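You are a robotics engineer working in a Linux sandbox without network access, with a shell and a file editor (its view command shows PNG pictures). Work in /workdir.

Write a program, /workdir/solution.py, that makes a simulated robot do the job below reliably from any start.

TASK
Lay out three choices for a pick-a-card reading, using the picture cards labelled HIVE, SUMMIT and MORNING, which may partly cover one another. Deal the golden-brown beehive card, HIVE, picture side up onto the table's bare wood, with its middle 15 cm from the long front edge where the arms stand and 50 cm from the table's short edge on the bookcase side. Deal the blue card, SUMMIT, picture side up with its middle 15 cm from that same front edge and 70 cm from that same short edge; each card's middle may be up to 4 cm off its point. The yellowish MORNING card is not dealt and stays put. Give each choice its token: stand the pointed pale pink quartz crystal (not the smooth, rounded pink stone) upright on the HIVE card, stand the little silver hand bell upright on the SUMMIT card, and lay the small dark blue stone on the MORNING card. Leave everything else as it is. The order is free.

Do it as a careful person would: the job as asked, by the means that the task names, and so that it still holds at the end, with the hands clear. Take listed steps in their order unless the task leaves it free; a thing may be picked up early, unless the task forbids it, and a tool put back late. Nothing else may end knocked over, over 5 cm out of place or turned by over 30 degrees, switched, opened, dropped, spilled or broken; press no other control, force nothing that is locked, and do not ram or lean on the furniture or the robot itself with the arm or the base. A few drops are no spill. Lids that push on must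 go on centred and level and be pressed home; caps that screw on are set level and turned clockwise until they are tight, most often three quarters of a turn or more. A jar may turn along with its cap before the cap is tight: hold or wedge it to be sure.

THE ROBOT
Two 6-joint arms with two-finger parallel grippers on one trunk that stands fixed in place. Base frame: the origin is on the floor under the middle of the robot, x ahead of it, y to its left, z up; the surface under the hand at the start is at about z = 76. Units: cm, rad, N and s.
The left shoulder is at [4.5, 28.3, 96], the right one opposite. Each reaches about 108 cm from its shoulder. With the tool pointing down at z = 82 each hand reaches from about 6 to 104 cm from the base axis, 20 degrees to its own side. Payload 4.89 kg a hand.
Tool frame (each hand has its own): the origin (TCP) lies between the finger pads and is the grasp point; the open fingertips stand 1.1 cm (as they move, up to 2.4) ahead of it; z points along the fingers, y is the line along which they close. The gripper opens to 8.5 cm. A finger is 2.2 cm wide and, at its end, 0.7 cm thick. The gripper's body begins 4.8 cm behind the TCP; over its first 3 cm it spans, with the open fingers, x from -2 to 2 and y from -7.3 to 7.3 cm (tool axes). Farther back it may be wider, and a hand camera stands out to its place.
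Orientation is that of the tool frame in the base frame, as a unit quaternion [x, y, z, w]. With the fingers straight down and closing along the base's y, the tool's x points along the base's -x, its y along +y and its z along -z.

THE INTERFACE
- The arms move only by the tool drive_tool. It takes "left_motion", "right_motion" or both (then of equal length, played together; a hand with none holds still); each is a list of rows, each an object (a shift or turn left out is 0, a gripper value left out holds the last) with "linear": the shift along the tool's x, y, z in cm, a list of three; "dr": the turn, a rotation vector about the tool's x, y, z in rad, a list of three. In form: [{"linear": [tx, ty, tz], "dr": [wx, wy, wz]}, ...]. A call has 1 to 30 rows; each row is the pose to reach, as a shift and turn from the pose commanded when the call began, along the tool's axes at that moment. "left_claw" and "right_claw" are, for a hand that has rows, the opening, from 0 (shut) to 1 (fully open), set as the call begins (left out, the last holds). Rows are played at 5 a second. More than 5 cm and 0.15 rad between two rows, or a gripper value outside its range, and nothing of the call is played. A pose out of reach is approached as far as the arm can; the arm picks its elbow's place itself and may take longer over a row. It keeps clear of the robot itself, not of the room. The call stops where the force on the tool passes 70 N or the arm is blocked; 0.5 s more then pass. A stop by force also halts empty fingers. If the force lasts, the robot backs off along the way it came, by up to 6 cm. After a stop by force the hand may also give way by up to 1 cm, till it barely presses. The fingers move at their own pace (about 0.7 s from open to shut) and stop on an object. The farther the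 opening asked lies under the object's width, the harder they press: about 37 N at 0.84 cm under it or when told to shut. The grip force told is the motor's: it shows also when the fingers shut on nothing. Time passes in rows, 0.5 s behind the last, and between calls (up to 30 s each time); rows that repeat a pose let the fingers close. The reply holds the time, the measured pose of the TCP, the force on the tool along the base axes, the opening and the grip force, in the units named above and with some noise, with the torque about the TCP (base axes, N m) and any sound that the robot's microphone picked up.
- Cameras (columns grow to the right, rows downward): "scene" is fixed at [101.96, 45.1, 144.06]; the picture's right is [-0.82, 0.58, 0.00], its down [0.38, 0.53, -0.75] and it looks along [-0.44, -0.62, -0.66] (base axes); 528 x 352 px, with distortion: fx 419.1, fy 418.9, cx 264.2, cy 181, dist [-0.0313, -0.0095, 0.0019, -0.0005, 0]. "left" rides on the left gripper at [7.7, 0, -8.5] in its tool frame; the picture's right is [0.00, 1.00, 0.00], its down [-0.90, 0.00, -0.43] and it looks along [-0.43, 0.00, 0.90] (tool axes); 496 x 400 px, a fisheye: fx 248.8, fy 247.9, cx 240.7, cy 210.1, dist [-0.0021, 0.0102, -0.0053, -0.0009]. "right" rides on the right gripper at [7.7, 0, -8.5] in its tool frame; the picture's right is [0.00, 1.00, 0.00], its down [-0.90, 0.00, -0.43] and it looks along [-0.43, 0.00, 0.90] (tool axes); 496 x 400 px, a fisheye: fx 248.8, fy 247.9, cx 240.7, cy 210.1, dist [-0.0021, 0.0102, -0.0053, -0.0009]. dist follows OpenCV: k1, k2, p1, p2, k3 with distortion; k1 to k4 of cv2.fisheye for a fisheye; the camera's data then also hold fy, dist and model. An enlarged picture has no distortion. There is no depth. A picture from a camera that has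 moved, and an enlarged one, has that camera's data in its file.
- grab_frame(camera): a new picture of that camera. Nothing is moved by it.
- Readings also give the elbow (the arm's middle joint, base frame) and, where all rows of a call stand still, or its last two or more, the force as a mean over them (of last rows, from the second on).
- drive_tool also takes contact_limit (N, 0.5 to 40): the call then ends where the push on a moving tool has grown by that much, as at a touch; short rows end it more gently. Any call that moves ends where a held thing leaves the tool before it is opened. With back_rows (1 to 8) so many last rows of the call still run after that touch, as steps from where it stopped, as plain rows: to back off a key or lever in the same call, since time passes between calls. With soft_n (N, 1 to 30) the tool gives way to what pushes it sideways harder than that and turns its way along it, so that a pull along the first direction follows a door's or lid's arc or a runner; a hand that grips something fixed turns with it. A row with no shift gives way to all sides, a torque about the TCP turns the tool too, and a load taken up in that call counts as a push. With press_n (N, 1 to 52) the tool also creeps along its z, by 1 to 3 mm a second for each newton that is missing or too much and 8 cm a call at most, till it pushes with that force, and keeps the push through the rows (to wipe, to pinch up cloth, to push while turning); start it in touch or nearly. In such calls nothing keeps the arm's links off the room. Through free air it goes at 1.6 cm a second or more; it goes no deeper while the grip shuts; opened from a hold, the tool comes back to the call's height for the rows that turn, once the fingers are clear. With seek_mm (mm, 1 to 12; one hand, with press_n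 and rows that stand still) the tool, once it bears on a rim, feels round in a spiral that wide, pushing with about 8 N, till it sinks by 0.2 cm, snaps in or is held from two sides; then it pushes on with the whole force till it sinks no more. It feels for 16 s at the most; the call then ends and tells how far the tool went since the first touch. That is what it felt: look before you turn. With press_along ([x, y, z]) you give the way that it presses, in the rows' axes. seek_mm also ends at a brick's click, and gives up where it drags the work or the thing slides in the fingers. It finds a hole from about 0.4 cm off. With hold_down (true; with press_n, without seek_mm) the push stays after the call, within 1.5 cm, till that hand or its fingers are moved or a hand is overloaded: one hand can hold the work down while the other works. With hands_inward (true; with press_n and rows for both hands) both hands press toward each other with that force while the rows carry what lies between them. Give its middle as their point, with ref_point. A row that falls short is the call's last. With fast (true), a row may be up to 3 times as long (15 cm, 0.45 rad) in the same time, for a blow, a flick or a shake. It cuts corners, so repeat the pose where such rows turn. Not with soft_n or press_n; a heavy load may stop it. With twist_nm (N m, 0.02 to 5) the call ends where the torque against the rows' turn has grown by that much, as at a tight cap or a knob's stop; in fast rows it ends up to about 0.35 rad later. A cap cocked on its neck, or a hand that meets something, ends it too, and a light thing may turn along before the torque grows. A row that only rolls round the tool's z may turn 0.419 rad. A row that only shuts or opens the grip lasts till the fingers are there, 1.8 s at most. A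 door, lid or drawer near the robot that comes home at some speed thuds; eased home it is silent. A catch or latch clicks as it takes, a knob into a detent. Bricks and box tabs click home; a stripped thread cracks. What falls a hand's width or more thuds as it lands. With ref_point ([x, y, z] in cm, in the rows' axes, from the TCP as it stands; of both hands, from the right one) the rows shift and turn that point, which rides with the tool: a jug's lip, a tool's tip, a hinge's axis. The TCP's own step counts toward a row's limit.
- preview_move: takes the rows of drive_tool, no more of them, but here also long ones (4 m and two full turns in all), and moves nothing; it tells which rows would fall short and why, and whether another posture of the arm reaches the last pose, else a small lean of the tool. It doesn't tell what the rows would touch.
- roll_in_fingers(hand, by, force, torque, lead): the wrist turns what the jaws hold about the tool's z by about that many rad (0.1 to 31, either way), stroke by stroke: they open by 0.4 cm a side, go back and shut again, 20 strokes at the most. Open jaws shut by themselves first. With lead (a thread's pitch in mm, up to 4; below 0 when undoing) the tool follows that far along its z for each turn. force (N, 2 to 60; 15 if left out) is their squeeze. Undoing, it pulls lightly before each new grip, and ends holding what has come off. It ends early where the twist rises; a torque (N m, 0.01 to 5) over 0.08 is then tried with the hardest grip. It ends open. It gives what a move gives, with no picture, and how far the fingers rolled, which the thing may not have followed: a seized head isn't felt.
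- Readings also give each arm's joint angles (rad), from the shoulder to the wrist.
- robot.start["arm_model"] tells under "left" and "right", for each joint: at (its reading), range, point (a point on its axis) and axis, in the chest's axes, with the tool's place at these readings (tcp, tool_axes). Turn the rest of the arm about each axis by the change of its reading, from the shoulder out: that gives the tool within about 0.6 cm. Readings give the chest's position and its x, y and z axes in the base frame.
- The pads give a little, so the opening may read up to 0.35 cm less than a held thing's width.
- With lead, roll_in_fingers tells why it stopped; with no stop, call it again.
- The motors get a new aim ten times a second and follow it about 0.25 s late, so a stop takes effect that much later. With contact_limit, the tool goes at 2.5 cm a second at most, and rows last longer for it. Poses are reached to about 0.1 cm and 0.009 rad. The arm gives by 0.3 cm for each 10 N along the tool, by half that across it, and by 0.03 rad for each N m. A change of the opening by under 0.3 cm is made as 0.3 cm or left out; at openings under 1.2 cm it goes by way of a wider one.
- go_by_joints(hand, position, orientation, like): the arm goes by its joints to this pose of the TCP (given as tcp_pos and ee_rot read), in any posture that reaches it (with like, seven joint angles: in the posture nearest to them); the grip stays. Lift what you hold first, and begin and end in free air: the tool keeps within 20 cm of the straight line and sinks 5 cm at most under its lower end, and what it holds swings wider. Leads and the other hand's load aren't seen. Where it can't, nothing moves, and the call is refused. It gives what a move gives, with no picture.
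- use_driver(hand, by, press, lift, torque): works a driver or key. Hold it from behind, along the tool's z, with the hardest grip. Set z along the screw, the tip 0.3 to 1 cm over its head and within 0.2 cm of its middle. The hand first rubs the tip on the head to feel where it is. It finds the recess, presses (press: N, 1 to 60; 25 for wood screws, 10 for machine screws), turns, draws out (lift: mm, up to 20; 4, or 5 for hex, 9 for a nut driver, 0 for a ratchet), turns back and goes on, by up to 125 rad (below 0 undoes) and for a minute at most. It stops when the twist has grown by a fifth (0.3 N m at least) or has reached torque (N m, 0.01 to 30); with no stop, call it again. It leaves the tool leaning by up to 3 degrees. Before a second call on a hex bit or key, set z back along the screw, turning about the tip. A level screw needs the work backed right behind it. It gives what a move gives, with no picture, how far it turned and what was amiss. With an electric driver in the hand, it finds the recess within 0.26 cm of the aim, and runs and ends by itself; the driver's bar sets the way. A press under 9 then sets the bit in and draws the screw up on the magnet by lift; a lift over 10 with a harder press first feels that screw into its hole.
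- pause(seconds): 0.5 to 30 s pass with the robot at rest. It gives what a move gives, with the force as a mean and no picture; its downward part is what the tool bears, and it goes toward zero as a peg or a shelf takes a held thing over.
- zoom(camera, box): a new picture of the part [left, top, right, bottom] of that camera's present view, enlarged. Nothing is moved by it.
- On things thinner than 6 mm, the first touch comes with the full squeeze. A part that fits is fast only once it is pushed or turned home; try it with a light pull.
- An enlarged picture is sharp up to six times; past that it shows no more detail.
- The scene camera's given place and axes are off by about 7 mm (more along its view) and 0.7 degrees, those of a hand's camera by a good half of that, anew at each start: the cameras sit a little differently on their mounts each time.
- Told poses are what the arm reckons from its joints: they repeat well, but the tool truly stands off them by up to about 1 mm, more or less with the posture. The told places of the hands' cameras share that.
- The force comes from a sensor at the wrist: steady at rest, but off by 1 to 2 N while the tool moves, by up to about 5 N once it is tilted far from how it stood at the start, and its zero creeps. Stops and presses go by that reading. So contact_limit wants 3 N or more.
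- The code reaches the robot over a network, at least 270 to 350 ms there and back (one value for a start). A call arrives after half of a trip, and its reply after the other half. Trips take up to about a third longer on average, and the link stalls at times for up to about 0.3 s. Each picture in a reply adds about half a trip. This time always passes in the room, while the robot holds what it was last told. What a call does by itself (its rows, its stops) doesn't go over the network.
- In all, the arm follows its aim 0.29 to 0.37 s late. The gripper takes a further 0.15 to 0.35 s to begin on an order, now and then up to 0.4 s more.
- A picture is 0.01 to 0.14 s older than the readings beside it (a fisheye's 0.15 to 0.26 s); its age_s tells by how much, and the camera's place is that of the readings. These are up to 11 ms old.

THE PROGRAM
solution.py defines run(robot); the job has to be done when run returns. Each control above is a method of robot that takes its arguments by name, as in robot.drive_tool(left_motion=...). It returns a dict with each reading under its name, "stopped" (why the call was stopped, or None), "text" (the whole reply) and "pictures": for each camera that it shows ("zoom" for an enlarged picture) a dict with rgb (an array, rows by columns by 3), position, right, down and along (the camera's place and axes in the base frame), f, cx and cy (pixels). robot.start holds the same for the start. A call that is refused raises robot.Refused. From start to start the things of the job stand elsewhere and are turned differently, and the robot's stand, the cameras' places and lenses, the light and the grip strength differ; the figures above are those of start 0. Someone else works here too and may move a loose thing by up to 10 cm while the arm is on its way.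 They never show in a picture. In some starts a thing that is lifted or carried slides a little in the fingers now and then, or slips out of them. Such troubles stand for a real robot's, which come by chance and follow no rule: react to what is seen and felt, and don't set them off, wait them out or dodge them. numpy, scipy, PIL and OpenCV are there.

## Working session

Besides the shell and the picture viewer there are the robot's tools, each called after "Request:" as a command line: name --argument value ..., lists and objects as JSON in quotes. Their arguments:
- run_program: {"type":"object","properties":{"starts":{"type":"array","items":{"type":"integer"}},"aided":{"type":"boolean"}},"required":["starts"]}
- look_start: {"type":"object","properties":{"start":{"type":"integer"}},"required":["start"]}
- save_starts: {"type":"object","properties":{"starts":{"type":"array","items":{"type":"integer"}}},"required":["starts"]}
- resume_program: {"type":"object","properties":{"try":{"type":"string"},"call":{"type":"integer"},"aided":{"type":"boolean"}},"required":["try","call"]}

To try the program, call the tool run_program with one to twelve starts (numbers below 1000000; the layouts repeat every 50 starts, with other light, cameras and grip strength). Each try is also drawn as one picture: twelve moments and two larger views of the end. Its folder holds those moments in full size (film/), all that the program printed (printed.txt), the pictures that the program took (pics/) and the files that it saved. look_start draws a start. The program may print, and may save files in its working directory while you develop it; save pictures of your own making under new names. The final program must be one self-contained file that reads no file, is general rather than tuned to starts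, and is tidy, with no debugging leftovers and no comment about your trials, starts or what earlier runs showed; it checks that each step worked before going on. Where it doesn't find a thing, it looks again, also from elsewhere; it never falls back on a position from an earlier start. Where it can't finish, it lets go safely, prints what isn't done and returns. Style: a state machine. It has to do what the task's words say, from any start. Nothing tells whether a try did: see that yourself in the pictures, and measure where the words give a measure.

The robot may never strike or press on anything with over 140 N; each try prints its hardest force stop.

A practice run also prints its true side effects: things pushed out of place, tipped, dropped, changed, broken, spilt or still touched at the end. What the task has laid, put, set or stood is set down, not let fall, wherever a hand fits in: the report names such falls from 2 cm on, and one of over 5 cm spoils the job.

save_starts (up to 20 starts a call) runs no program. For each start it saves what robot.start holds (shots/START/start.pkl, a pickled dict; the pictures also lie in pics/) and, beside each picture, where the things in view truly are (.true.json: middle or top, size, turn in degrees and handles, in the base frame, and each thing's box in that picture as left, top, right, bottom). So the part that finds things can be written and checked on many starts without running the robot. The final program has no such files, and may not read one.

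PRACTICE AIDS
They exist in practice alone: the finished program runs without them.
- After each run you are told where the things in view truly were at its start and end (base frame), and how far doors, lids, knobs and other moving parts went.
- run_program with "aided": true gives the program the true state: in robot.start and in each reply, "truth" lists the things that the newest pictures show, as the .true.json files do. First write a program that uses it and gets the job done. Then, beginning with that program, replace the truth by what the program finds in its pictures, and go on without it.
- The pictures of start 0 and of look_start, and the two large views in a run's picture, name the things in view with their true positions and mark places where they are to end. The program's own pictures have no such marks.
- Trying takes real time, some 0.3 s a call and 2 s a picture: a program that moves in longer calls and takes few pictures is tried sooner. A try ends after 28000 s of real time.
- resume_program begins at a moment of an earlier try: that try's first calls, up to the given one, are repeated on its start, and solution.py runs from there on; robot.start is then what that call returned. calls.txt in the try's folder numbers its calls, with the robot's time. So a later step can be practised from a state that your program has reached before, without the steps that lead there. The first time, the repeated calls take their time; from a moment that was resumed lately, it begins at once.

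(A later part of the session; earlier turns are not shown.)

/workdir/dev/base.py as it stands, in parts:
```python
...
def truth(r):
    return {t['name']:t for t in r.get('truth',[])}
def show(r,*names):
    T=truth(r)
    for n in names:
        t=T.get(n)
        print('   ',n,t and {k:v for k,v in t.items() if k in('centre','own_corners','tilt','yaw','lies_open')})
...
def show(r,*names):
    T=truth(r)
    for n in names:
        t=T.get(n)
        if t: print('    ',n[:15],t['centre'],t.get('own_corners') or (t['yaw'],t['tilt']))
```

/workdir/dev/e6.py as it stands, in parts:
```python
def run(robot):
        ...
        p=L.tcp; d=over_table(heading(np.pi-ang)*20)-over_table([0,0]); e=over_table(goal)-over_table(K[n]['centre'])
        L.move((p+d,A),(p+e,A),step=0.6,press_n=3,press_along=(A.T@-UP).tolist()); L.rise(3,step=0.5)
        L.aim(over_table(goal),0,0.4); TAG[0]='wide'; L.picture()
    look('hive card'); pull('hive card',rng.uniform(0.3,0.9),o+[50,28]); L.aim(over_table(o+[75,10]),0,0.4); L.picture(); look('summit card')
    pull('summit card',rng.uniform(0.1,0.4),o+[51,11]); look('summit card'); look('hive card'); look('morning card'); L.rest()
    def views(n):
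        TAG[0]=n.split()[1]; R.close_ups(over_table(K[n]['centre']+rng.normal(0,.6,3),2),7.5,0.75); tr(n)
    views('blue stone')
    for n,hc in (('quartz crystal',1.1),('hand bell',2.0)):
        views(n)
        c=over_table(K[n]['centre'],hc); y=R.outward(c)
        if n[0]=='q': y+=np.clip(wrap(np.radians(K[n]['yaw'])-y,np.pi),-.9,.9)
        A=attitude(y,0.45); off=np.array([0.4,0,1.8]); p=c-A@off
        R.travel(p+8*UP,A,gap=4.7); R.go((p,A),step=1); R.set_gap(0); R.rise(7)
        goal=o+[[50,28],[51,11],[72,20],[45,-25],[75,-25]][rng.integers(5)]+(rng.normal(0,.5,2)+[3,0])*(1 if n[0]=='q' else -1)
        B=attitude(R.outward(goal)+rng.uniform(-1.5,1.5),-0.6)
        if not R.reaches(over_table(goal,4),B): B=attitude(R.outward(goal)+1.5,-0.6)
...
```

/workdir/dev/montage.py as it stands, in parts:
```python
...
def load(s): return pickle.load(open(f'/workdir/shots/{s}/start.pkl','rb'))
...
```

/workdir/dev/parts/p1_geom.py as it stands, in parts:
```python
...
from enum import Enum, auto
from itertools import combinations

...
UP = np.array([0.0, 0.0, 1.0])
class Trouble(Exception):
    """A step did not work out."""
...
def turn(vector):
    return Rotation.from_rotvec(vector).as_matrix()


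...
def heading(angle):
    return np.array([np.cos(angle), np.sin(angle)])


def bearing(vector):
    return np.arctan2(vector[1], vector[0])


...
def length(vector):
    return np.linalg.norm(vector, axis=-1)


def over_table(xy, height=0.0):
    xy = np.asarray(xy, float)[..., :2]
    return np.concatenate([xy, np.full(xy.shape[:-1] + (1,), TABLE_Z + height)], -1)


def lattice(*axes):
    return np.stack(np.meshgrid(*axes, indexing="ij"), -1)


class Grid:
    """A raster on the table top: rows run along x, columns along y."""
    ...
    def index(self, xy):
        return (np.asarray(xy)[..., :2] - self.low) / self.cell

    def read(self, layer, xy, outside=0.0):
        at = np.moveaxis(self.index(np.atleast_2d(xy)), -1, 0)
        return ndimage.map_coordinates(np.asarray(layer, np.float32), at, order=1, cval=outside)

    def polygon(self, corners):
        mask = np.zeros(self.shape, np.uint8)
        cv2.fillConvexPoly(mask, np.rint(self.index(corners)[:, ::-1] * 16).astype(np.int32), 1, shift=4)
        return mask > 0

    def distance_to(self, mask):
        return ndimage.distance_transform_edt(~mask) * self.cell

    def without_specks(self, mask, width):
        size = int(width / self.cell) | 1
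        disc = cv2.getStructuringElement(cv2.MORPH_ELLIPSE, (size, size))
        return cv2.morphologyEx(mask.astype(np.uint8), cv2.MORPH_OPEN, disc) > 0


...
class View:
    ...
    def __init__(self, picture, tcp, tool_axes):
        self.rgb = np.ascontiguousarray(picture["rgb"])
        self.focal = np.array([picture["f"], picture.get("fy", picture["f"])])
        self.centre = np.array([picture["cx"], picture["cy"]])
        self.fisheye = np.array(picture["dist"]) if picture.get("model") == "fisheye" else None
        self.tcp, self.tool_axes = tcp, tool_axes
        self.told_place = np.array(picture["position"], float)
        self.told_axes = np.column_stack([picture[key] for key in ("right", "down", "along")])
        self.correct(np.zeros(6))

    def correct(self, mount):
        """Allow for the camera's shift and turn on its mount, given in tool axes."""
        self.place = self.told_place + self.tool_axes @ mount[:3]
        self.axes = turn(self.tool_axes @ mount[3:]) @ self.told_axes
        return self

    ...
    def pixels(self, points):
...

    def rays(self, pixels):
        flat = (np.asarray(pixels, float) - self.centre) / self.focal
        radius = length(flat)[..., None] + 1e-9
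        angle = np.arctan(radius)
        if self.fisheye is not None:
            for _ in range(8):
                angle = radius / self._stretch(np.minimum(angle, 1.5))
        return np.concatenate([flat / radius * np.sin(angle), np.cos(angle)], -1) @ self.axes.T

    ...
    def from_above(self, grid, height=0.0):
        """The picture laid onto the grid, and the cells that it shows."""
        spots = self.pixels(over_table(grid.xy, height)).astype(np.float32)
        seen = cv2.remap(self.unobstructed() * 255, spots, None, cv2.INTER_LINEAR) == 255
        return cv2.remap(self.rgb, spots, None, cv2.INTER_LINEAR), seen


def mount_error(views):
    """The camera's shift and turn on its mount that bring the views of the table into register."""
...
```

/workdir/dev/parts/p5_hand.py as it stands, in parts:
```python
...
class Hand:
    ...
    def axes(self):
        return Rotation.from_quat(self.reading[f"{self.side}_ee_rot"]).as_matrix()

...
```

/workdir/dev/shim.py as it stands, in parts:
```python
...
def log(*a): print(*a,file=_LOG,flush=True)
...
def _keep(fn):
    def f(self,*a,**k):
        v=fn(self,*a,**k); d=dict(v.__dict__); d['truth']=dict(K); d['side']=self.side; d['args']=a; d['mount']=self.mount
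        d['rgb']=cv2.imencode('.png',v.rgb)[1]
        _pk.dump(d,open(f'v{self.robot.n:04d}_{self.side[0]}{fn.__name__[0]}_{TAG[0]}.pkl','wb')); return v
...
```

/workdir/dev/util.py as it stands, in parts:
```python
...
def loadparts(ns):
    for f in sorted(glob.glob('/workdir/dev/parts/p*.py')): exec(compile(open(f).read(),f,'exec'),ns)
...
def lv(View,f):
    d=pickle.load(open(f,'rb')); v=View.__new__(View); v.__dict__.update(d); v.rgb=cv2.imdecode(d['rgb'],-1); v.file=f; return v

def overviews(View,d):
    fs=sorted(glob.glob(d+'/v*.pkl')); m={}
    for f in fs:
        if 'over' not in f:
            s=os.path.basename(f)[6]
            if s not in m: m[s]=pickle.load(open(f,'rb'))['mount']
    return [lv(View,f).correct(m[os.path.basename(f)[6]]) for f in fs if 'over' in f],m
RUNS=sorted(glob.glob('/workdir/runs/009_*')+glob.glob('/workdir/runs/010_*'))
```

View /workdir/dev/out/a.png

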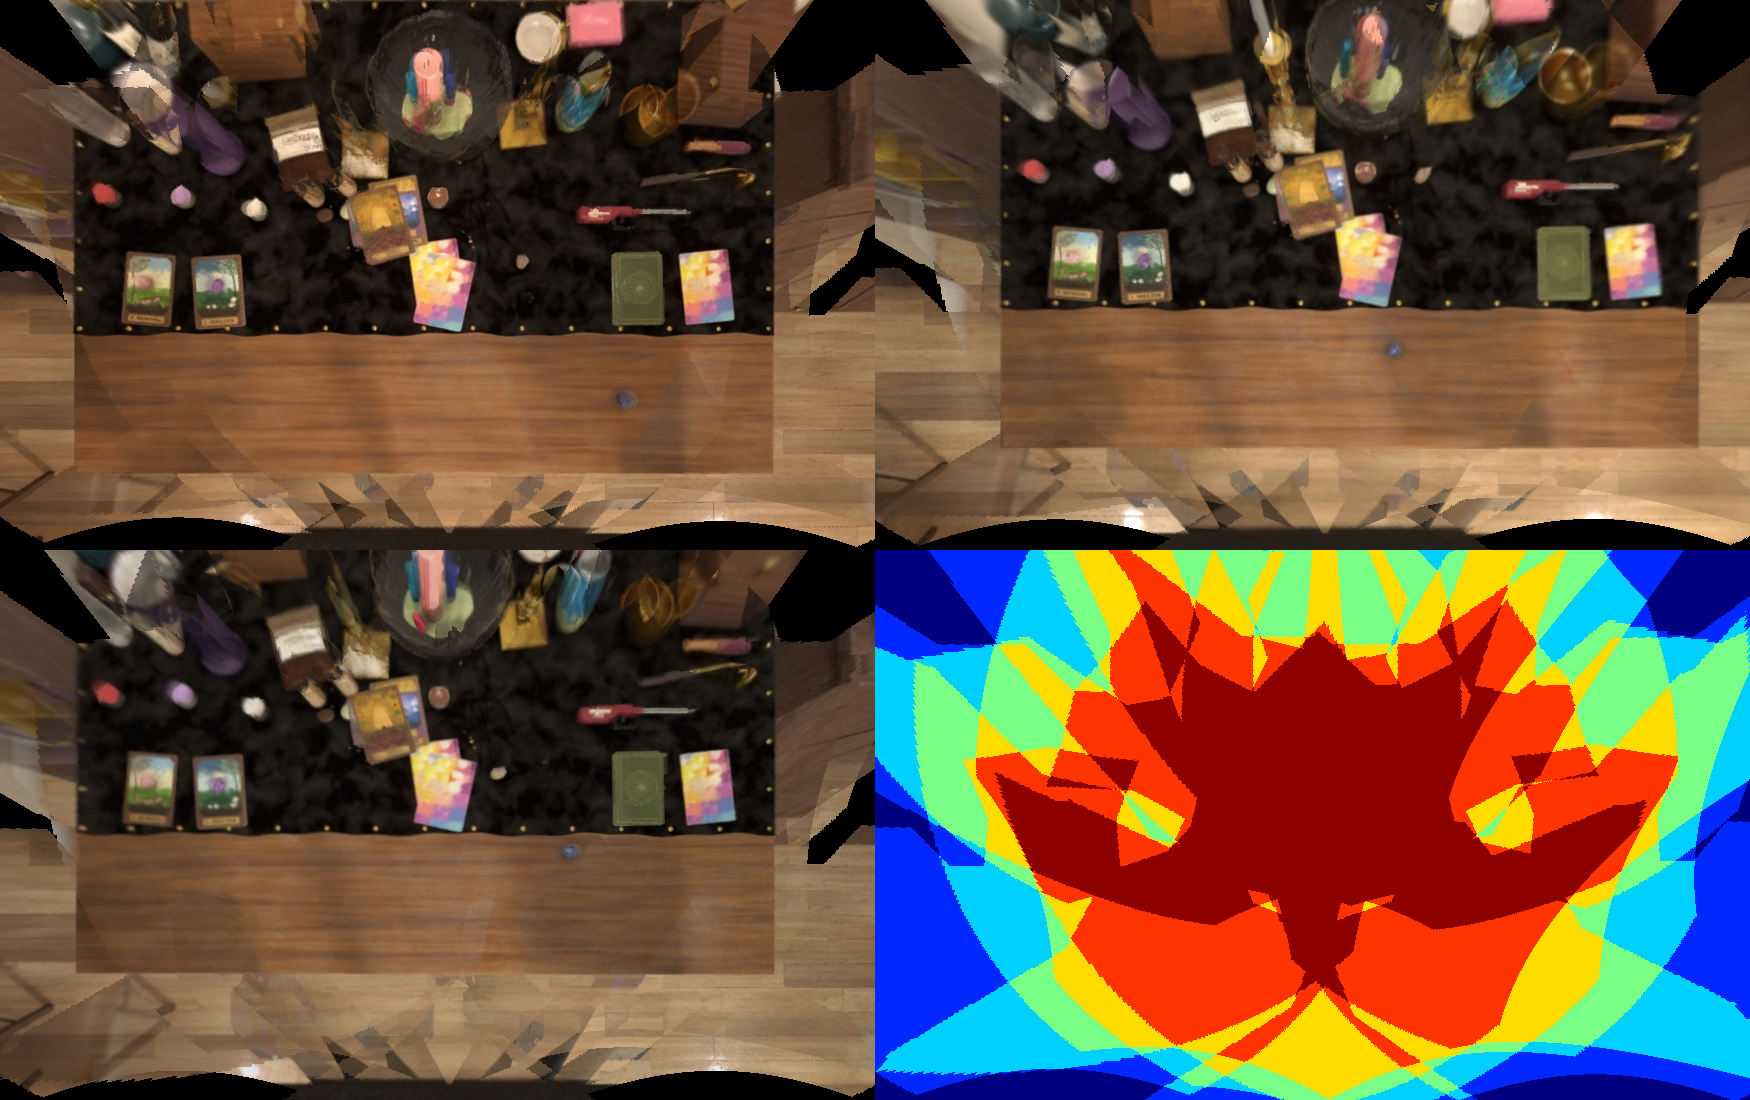

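```bash
cd /workdir && cat > dev/parts/p2_table.py <<'E'

# ---------------------------------------------------------------- the table

def median_of(layers):
    """Cell by cell, the median of the (values, seen) layers that show the cell."""
    stack = np.ma.array([np.ma.array(values, mask=np.broadcast_to(~seen.T, values.T.shape).T)
                         for values, seen in layers], dtype=np.float32)
    return np.ma.median(stack, 0).filled(0).astype(np.float32)


def tones(rgb):
    """Colours on a scale on which a change of exposure or colour cast is only a shift."""
    return np.log(np.asarray(rgb, np.float32) + 20)


class Table:
    """The table's edges, and a map of what lies on its wood and its black cloth."""

    def __init__(self, views):
        self.grid = Grid((10, -100), (130, 100), 0.25)
        layers = [view.from_above(self.grid) for view in views]
        self._find_edges(layers)
        self._map_clutter(median_of(layers))

    def _steps(self, slopes, direction, region):
        """The mean change of colour across each line that is square to the direction."""
        distance = self.grid.xy[region] @ direction
        line = ((distance - distance.min()) / self.grid.cell + 0.5).astype(int)
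        count = np.bincount(line)
        change = [np.bincount(line, slope) / count.max() for slope in (slopes[region] @ direction).T]
        return distance.min() + self.grid.cell * np.arange(len(count)), np.transpose(change)

    def _find_edges(self, layers):
        grid = self.grid
        slopes = median_of([(np.stack(np.gradient(cv2.GaussianBlur(tones(image), None, 1.0), axis=(0, 1)), -1),
                             grid.distance_to(~seen) > 1) for image, seen in layers])
        middle = (np.abs(grid.xy[..., 1]) < 50) & (grid.xy[..., 0] > 20)
        options = []
        for angle in np.arange(-0.3, 0.3, 0.005):
            distance, change = self._steps(slopes, heading(angle), middle)
            darkening = ndimage.uniform_filter1d(-change.sum(1), 8)
            hem = distance[darkening.argmax()]
            edge = length(change) * (distance < hem - 15)
            options.append((edge.max() * darkening.max(), angle, distance[edge.argmax()], hem))
        _, angle, front, hem = max(options)
        self.axes = np.array([heading(angle), heading(angle - np.pi / 2)])
        distance, change = self._steps(slopes, self.axes[1], np.abs(grid.xy @ self.axes[0] - hem) < hem - front)
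        change = change.sum(1) * np.sign(distance)
        left, right = (distance[(change * (distance * side > 30)).argmax()] for side in (-1, 1))
        self.corner = np.array([front, left]) @ self.axes  # the front corner on the bookcase side
        self.wood_depth, self.width = hem - front, right - left
        if not (20 < self.wood_depth < 35 and 130 < self.width < 150):
            raise Trouble("the table's edges were not found")

    def _map_clutter(self, image):
        depth, across = np.moveaxis((self.grid.xy - self.corner) @ self.axes.T, -1, 0)
        self.top = (depth > 0) & (across > 0) & (across < self.width)
        colour = tones(image)
        wood = np.median(colour[self.top & (depth < self.wood_depth)], 0)
        cloth = colour.max(-1) < wood.max() - 0.8
        wooden = (np.ptp(colour - wood, axis=-1) < 0.3) & (depth < self.wood_depth + 1)
        self.clutter = self.grid.without_specks(~(cloth | wooden), 1.5) | ~self.top

    def point(self, from_front, from_side):
        return self.corner + np.array([from_front, from_side]) @ self.axes

    def forget(self, outline):
        """Take a thing off the map whose place is followed from now on."""
        self.clutter &= ~(self.grid.polygon(outline) & self.top)

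    def crowding(self, outline, others):
        """For each place of a thing's middle, how much of other things lies within its outline."""
        taken = 0.2 * self.clutter + sum(self.grid.polygon(other) for other in others)
        shape = Grid((-15, -15), (15.1, 15.1), self.grid.cell).polygon(outline - outline.mean(0))
        overlap = cv2.filter2D(taken.astype(np.float32), -1, shape * np.float32(self.grid.cell ** 2))
        return cv2.GaussianBlur(overlap, None, 1 / self.grid.cell)

    def free_place(self, crowding, near):
        cost = 10 * crowding + length(self.grid.xy - near)
        return self.grid.xy[np.unravel_index(cost.argmin(), cost.shape)]

    def route(self, crowding, start, goal):
        """A short way in two straight legs that meets the least: the bend and the goal."""
        bends = (start + goal) / 2 + lattice(*[np.arange(-24, 25, 1.5)] * 2).reshape(-1, 1, 2)
        share = np.linspace(0, 1, 40)[:, None]
        cost = 0.01 * length(bends[:, 0] - (start + goal) / 2)
        for end in (start, goal):
            met = self.grid.read(crowding, bends + share * (end - bends), outside=100).mean(1)
            cost += length(end - bends[:, 0]) * (1 + 2 * met)
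        return [bends[cost.argmin(), 0], goal]

E
cat > dev/t4.py <<'E'
from util import *; loadparts(globals()); import time
out=[]
for d in (sys.argv[1:] or RUNS):
    V,m=overviews(View,d); t=time.time(); T=Table(V); o=np.array(V[0].truth['bare table edge']['top'][:2])-[48.5,0]
    print(d[-8:],(T.corner-o-[35.5,70]).round(2),T.axes[0].round(3),T.wood_depth,T.width,(T.point(15,70)-o).round(1),round(time.time()-t,1))
    out.append(T.clutter[::-1,::-1].astype(np.uint8)*255)
cv2.imwrite('out/a.png',cv2.resize(np.vstack([np.hstack(out[:3]),np.hstack(out[3:6])]),None,fx=.6,fy=.6))
E
cd dev && python t4.py
```

```text
9_start4 [-0.25  0.  ] [1. 0.] 27.5 139.75 [50.2  0. ] 6.2
start109 [-0.25  0.  ] [1. 0.] 27.5 140.0 [50.2  0. ] 6.2
_start55 [-0.25 -0.25] [1. 0.] 27.75 139.75 [50.2 -0.2] 6.0
_start56 [-0.25 -0.25] [1. 0.] 27.75 139.5 [50.2 -0.2] 6.3
_start64 [-0.25 -0.25] [1. 0.] 27.5 139.75 [50.2 -0.2] 5.8
_start67 [-0.25 -0.5 ] [1. 0.] 27.5 139.5 [50.2 -0.5] 6.0
_start75 [-0.5  -0.25] [1. 0.] 27.75 139.75 [50.  -0.2] 6.0
```

View /workdir/dev/out/a.png

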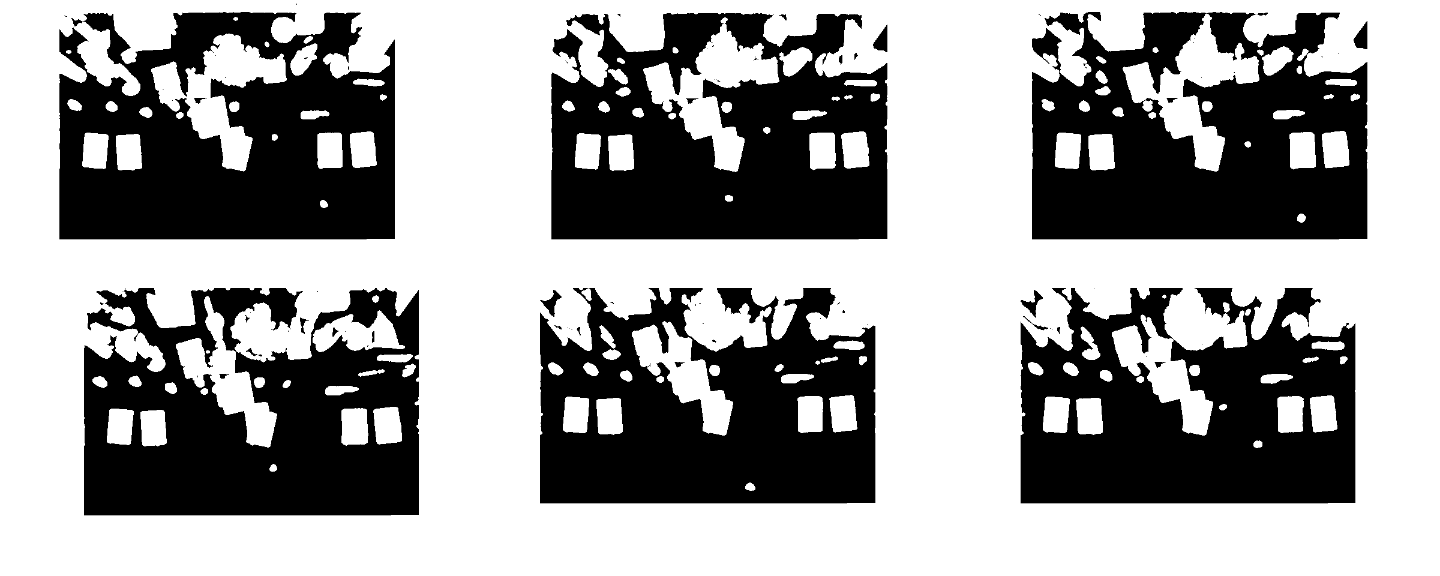

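```bash
cd /workdir/dev && cat > mk_templates.py <<'E'
from util import *; loadparts(globals())
def cframe(t):
    C=np.array(t['own_corners']); a=C[3]-C[0]; b=C[0]-C[1]
    if length(a)<length(b): a,b=-b,a
    return C.mean(0),a,b
if __name__=='__main__':
  out=[]; txt=''
  for n,k in (('hive',3),('summit',3),('morning',0)):
    S=[]
    for d in RUNS:
        for f in sorted(glob.glob(d+f'/v*le_{n}.pkl'))[k:k+3]:
            v=lv(View,f); c,a,b=cframe(v.truth[n+' card'])
            uv=lattice((np.arange(140)+.5)/140-.5,(np.arange(100)+.5)/100-.5)
            S.append(cv2.remap(v.rgb,v.pixels(c+uv[...,:1]*a+uv[...,1:]*b).astype(np.float32),None,1).astype(np.float32))
    S=np.array(S); m=S.mean((1,2),keepdims=True); I=np.median(S/m*m.mean(0),0)
    T=cv2.resize(I,(10,14),interpolation=cv2.INTER_AREA); Q=np.rint(T/T.max()*15).astype(int)
    out+=[I,cv2.resize(Q*17.,(100,140),interpolation=0)]
    txt+=f'    "{n.upper()}": """\n'+'\n'.join('        '+' '.join('%x%x%x'%tuple(c) for c in row) for row in Q.transpose(1,0,2))+'""",\n'
  open('out/templates.txt','w').write(txt)
  cv2.imwrite('out/a.png',cv2.resize(np.hstack(out)[...,::-1].clip(0,255).astype(np.uint8),None,fx=1.6,fy=1.6))
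E
python mk_templates.py && python - <<'E'
t=open('/workdir/dev/out/templates.txt').read()
open('/workdir/dev/parts/p3_cards.py','w').write('''
# ---------------------------------------------------------------- the cards

CARD_SIZE = np.array([14.2, 9.7])
CARD_CORNERS = np.array([[-1, -1], [1, -1], [1, 1], [-1, 1]])
# The cards' faces in patches of about 1 cm, one hex digit each for red, green and blue.
SKETCHES = {
'''+t+'''}
FACES = {name: tones(17 * np.array([[int(digit, 16) for digit in patch] for patch in sketch.split()]))
         .reshape(10, 14, 3) for name, sketch in SKETCHES.items()}
# Brightness counts for less than hue when faces are compared.
HUE_FIRST = (np.eye(3) - 0.18).astype(np.float32)


def likeness(patches, face):
    """The correlation of patches of tones with a card's face."""
    one, other = (((image - image.mean((0, 1))) @ HUE_FIRST).ravel() for image in (patches, face))
    return one @ other / (length(one) * length(other) + 1e-6)


@dataclass
class Card:
    name: str
    middle: np.ndarray
    axes: np.ndarray  # columns: along its long side, along its short side, out of its face

    @property
    def xy(self):
        return self.middle[:2]

    def at(self, on_face):
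        return self.middle + on_face @ self.axes[:, :2].T

    def outline(self, margin=0.0):
        return self.at(CARD_CORNERS * (CARD_SIZE / 2 + margin))[:, :2]

    def patches(self, view):
        """The tones that the view shows where the card's patches should be."""
        fine = lattice(*((np.arange(count) + 0.5) / count - 0.5 for count in (50, 70)))[..., ::-1]
        image = view.colours(self.at(fine * CARD_SIZE))
        return tones(cv2.resize(image, (14, 10), interpolation=cv2.INTER_AREA))

    def likeness(self, views):
        return np.median([likeness(self.patches(view), FACES[self.name]) for view in views])

    def fitted(self, views):
        """The card shifted, turned and tilted till its face matches the views."""
        def changed(change):
            return Card(self.name, self.middle + change[:3], turn(change[3:] / 5) @ self.axes)

        def misfit(change):
            card = changed(change - 1)
            gaps = [(card.patches(view) - FACES[self.name]).reshape(-1, 3) for view in views]
            return np.concatenate([0.1 * (change - 1)] + [(gap - np.median(gap, 0)).ravel() for gap in gaps])

        change = np.ones(6)
        for tolerance in (0.3, 0.08):
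            change = least_squares(misfit, change, loss="cauchy", f_scale=tolerance, max_nfev=30).x
        return changed(change - 1)


def card_guesses(name, views, table):
    """The likeliest places of a card in wide views, the best first."""
    face = (FACES[name] - FACES[name].mean((0, 1))) @ HUE_FIRST
    face = cv2.resize(face, tuple(np.rint(2 * CARD_SIZE).astype(int)))
    mosaic = cv2.GaussianBlur(median_of([view.from_above(table.grid, 0.3) for view in views]), None, 1.2)
    mosaic = tones(mosaic) @ HUE_FIRST
    span = np.arange(-85, 85, 0.5)
    square = lattice(span, span)[..., ::-1]
    found = []
    for yaw in np.arange(0, 2 * np.pi, np.pi / 24):
        axes = turn(yaw * UP)
        xy = table.point(45, table.width / 2) + square @ axes[:2, :2].T
        image = cv2.remap(mosaic, table.grid.index(xy)[..., ::-1].astype(np.float32), None, cv2.INTER_LINEAR,
                          borderMode=cv2.BORDER_REPLICATE)
        spread = (cv2.blur(image ** 2, face.shape[1::-1], anchor=(0, 0))
                  - cv2.blur(image, face.shape[1::-1], anchor=(0, 0)) ** 2).sum(-1)
        match = cv2.matchTemplate(image, face, cv2.TM_CCOEFF)
        match /= np.sqrt(spread[:match.shape[0], :match.shape[1]] + 0.02)
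        row, column = np.unravel_index(match.argmax(), match.shape)
        middle = xy[row:row + face.shape[0], column:column + face.shape[1]].mean((0, 1))
        found.append((match.max(), Card(name, over_table(middle, 0.3), axes)))
    guesses = []
    for _, card in sorted(found, key=lambda item: -item[0]):
        if all(length(card.xy - other.xy) > 4 or card.axes[:, 0] @ other.axes[:, 0] < 0.8 for other in guesses):
            guesses.append(card)
    return guesses[:3]

''')
p='/workdir/dev/parts/p1_geom.py'; s=open(p).read()
s=s.replace('''    def rays(self, pixels):''','''    def read(self, image, points):
        """The values of an image of the view's size, channels last, where the points show."""
        spots = np.moveaxis(self.pixels(points), -1, 0)[::-1]
        return np.stack([ndimage.map_coordinates(channel, spots, float, order=1, mode="nearest")
                         for channel in np.moveaxis(image, -1, 0)], -1)

    @cached_property
    def softened(self):
        return cv2.GaussianBlur(self.rgb.astype(np.float32), None, 1.5)

    def colours(self, points):
        return self.read(self.softened, points)

    def rays(self, pixels):''').replace('from itertools','from functools import cached_property\nfrom itertools')
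open(p,'w').write(s)
p='/workdir/dev/parts/p2_table.py'; s=open(p).read()
s=s.replace("np.log(np.asarray(rgb, np.float32) + 20)","np.log(rgb + 20.0)")
open(p,'w').write(s)
E
sed -i 's/    mosaic = tones(mosaic) @ HUE_FIRST/    mosaic = (tones(mosaic) @ HUE_FIRST).astype(np.float32)/; s/    face = cv2.resize(face, tuple/    face = cv2.resize(face.astype(np.float32), tuple/; s/^HUE_FIRST = .*/HUE_FIRST = np.eye(3) - 0.18/' parts/p3_cards.py
cat > t5.py <<'E'
from util import *; loadparts(globals()); import time
from mk_templates import cframe
from multiprocessing import Pool
def err(card,t):
    c,a,b=cframe(t); C=c+CARD_CORNERS[:,:1]*a/2+CARD_CORNERS[:,1:]*b/2; e=card.at(CARD_CORNERS*CARD_SIZE/2)-C
    return '%.2f/%.2f'%(length(e[:,:2]).max(),np.abs(e[:,2]).max())
def one(d):
    rng=np.random.default_rng(1)
    V,m=overviews(View,d); T=Table(V); s=d[-8:]; t=time.time()
    W=[lv(View,f) for f in sorted(glob.glob(d+'/v*lp_wide.pkl'))]
    for n,U in (('hive',V),('hive',W[:1]),('summit',W[1:2]),('summit',W[2:3])):
        s+=f' {n[0]} '+err(card_guesses(n.upper(),U,T)[0],U[-1].truth[n+' card'])
    s+=' |'
    fs=sorted(glob.glob(d+'/v*le_*.pkl'))
    for i in range(0,len(fs),3):
        U=[lv(View,f) for f in fs[i:i+3]]; n=fs[i].split('_')[-1][:-4]; tt=U[-1].truth[n+' card']; c,a,b=cframe(tt)
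        card=Card(n.upper(),over_table(c+rng.normal(0,.5,3),.3),turn(UP*(bearing(a)+rng.normal(0,.07)))).fitted(U)
        s+=f' {n[0]} {err(card,tt)} {card.likeness(U):.2f}'
    return s+' %.0fs'%(time.time()-t)
for s in Pool(4).map(one,sys.argv[1:] or RUNS): print(s)
E
nproc; python t5.py
```

```text
2
9_start4 h 0.92/0.83 h 0.31/0.30 s 0.31/1.20 s 0.38/0.30 | h 0.30/0.27 0.92 s 0.29/0.03 0.97 s 0.28/0.27 0.97 h 0.33/0.32 0.92 m 0.25/0.18 0.95 24s
start109 h 0.55/0.83 h 0.30/0.30 s 0.88/0.90 s 0.77/0.32 | h 0.20/0.23 0.91 s 0.27/0.13 0.97 s 0.20/0.15 0.98 h 0.31/0.21 0.91 m 0.29/0.19 0.94 25s
_start55 h 0.69/0.83 h 0.69/0.30 s 0.56/1.50 s 0.59/0.30 | h 0.13/0.35 0.92 s 0.13/0.20 0.97 s 0.16/0.20 0.98 h 0.10/0.30 0.92 m 0.13/0.35 0.95 24s
_start56 h 0.73/0.83 h 0.46/0.30 s 0.48/0.82 s 0.88/0.30 | h 0.14/0.23 0.92 s 0.25/0.17 0.88 s 0.12/0.16 0.97 h 0.14/0.40 0.88 m 0.10/0.19 0.95 22s
_start64 h 0.69/0.83 h 0.54/0.30 s 1.07/0.90 s 0.27/0.30 | h 0.16/0.23 0.92 s 0.15/0.15 0.97 s 0.20/0.20 0.97 h 0.17/0.26 0.92 m 0.17/0.26 0.95 17s
_start67 h 0.62/0.83 h 0.90/0.30 s 0.48/1.17 s 0.46/0.30 | h 0.16/0.16 0.93 s 0.12/0.12 0.97 s 0.19/0.17 0.97 h 0.12/0.32 0.92 m 0.13/0.15 0.95 17s
_start75 h 0.59/0.83 h 0.36/0.30 s 0.77/0.90 s 1.00/0.30 | h 0.15/0.28 0.93 s 0.21/0.16 0.97 s 0.17/0.16 0.97 h 0.23/0.25 0.90 m 0.19/0.22 0.95 14s
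```

View /workdir/dev/out/a.png

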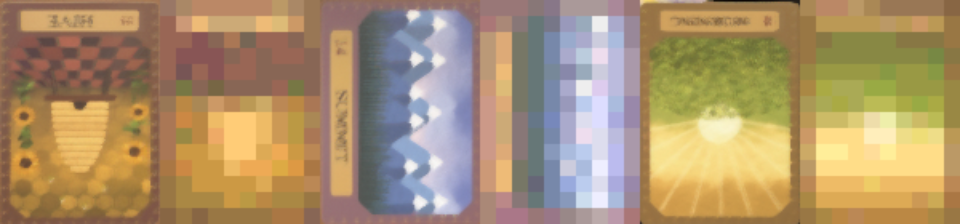

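```bash
cd /workdir/dev && cat > t6.py <<'E'
from util import *; loadparts(globals())
from mk_templates import cframe
# triangulate SIFT features on flat cards in close-ups: height bias
sift=cv2.SIFT_create()
for d in RUNS:
    fs=sorted(glob.glob(d+'/v*le_*.pkl')); s=d[-8:]
    for i in (6,9,12):
        U=[lv(View,f) for f in fs[i:i+3]]; n=fs[i].split('_')[-1][:-4]; c,a,b=cframe(U[-1].truth[n+' card'])
        g=Grid(c[:2]-6,c[:2]+6,0.04); F=[]
        for v in U:
            k,m=sift.detectAndCompute(cv2.cvtColor(v.from_above(g)[0],7),None); xy=g.low+g.cell*np.array([q.pt[::-1] for q in k]); F.append((xy,m))
        M=[x for x,y in cv2.BFMatcher().knnMatch(F[0][1],F[2][1],k=2) if x.distance<.7*y.distance]
        dd=np.median([F[0][0][x.queryIdx]-F[2][0][x.trainIdx] for x in M],0)
        r=[(c-v.place)[:2]/(v.place-c)[2] for v in U]; e=r[0]-r[2]; h=dd@e/(e@e)
        card=Card(n.upper(),over_table(c,.3),turn(UP*(bearing(a)))).fitted(U)
        s+=f' | h {h:.2f} x {np.cross(dd,e/length(e)):.2f} e {(card.middle-c).round(2)}'
    print(s)
E
python t6.py 2>&1 | grep -v -i 'warn\|s+='
```

```text
9_start4 | h 0.19 x -0.09 e [0.04 0.26 0.12] | h 0.22 x -0.12 e [-0.04  0.21  0.25] | h 0.17 x -0.13 e [0.04 0.22 0.07]
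start109 | h 0.12 x -0.13 e [-0.16 -0.01  0.06] | h 0.13 x -0.14 e [-0.26  0.08  0.12] | h 0.15 x -0.14 e [-0.2   0.07  0.06]
_start55 | h 0.20 x -0.07 e [ 0.08 -0.12  0.1 ] | h 0.17 x -0.08 e [ 0.01 -0.07  0.15] | h 0.28 x -0.13 e [ 0.03 -0.06  0.2 ]
_start56 | h 0.18 x -0.10 e [0.05 0.04 0.09] | h 0.21 x -0.10 e [-0.03  0.03  0.21] | h 0.22 x -0.08 e [ 0.03 -0.01  0.16]
_start64 | h 0.15 x -0.15 e [ 0.   -0.14  0.08] | h 0.18 x -0.15 e [-0.1  -0.08  0.17] | h 0.24 x -0.17 e [-0.06 -0.04  0.21]
_start67 | h 0.20 x -0.17 e [ 0.   -0.12  0.08] | h 0.21 x -0.14 e [-0.05 -0.06  0.21] | h 0.21 x -0.12 e [-0.06 -0.04  0.14]
_start75 | h 0.21 x -0.15 e [-0.1  0.1  0.1] | h 0.22 x -0.18 e [-0.15  0.09  0.16] | h 0.24 x -0.19 e [-0.12  0.13  0.16]
```

```bash
cd /workdir/dev && cat > fixhalf.py <<'E'
# one-off: shift stored centres by -0.5 px and recalibrate stored views
from util import *; loadparts(globals())
for d in RUNS:
    fs=sorted(glob.glob(d+'/v*.pkl')); M={}
    for s in 'lr':
        V=[lv(View,f) for f in fs if f'_{s}p_over' in f]
        for v in V:
            if not getattr(v,'half',0): v.centre=v.centre-0.5
            v.correct(np.zeros(6))
        M[s]=mount_error(V)
    for f in fs:
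        r=pickle.load(open(f,'rb')); v=lv(View,f).correct(M[r['side'][0]])
        if not r.get('half'): r['centre']=r['centre']-0.5
        r.update(half=1,mount=M[r['side'][0]],place=v.place,axes=v.axes); pickle.dump(r,open(f,'wb'))
E
python fixhalf.py; python t6.py 2>&1 | grep -v -i 'warn\|s+='
```

```text
9_start4 | h 0.06 x 0.02 e [-0.02  0.23  0.05] | h 0.09 x -0.01 e [-0.06  0.17  0.12] | h 0.05 x -0.02 e [ 0.    0.16 -0.02]
start109 | h -0.01 x -0.02 e [-0.19 -0.05 -0.07] | h -0.01 x -0.03 e [-0.28  0.05 -0.01] | h 0.02 x -0.03 e [-0.24  0.01 -0.03]
_start55 | h 0.04 x 0.03 e [ 0.03 -0.14  0.01] | h 0.04 x 0.03 e [-0.03 -0.11  0.06] | h 0.16 x -0.02 e [-0.01 -0.08  0.1 ]
_start56 | h 0.05 x 0.00 e [-0.01  0.03  0.03] | h 0.05 x -0.01 e [-0.06 -0.01  0.08] | h 0.09 x 0.02 e [-0.02 -0.04  0.05]
_start64 | h 0.01 x -0.04 e [-0.04 -0.18 -0.02] | h 0.04 x -0.03 e [-0.13 -0.12  0.06] | h 0.10 x -0.05 e [-0.11 -0.09  0.06]
_start67 | h 0.07 x -0.05 e [-0.05 -0.16  0.  ] | h 0.09 x -0.02 e [-0.08 -0.11  0.1 ] | h 0.09 x -0.01 e [-0.09 -0.09  0.02]
_start75 | h 0.07 x -0.03 e [-0.16  0.08  0.01] | h 0.08 x -0.07 e [-0.17  0.04  0.04] | h 0.10 x -0.07 e [-0.17  0.1   0.03]
```

```bash
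cd /workdir/dev && sed -i 's/self.centre = np.array(\[picture\["cx"\], picture\["cy"\]\])/self.centre = np.array([picture["cx"], picture["cy"]]) - 0.5  # counted from the first pixel'"'"'s middle/' parts/p1_geom.py && sed -i 's/d=dict(v.__dict__); d/d=dict(v.__dict__); d["half"]=1; d/' shim.py && python mk_templates.py && python - <<'E'
import re
p='parts/p3_cards.py'; s=open(p).read(); t=open('out/templates.txt').read()
a=s.index('SKETCHES = {\n')+13; b=s.index('}\nFACES'); open(p,'w').write(s[:a]+t+s[b:])
from util import *; loadparts(globals())
rows=[]
for d in RUNS:
    fs=sorted(glob.glob(d+'/v*re_[cb]*.pkl')); row=[]
    for f in fs:
        v=lv(View,f); n='quartz crystal' if 'crystal' in f else 'hand bell'; t=v.truth[n]; c=np.array(t['centre'])
        w=(c-v.place)/length(c-v.place); r=np.cross(w,UP); r/=length(r); dn=np.cross(w,r)
        uv=lattice(*[np.linspace(-4,4,140)]*2); row.append(cv2.remap(v.rgb,v.pixels(c+uv[...,:1]*dn+uv[...,1:]*r).astype(np.float32),None,1))
        if f in fs[3::6] and d==RUNS[0]: print(t)
    while len(row)<12: row.append(row[0]*0)
    rows.append(np.hstack(row))
cv2.imwrite('out/a.png',np.vstack(rows)[...,::-1])
E
```

```text
{'name': 'quartz crystal', 'centre': [72.0, -17.8, 76.8], 'size': [2.8, 2.0, 3.0], 'yaw': -47.0, 'tilt': 99, 'foot_top_z': [75.2, 78.3]}
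{'name': 'hand bell', 'centre': [68.0, -22.0, 76.7], 'size': [2.4, 2.3, 5.5], 'yaw': -118.0, 'tilt': 98, 'foot_top_z': [74.9, 78.6]}
```

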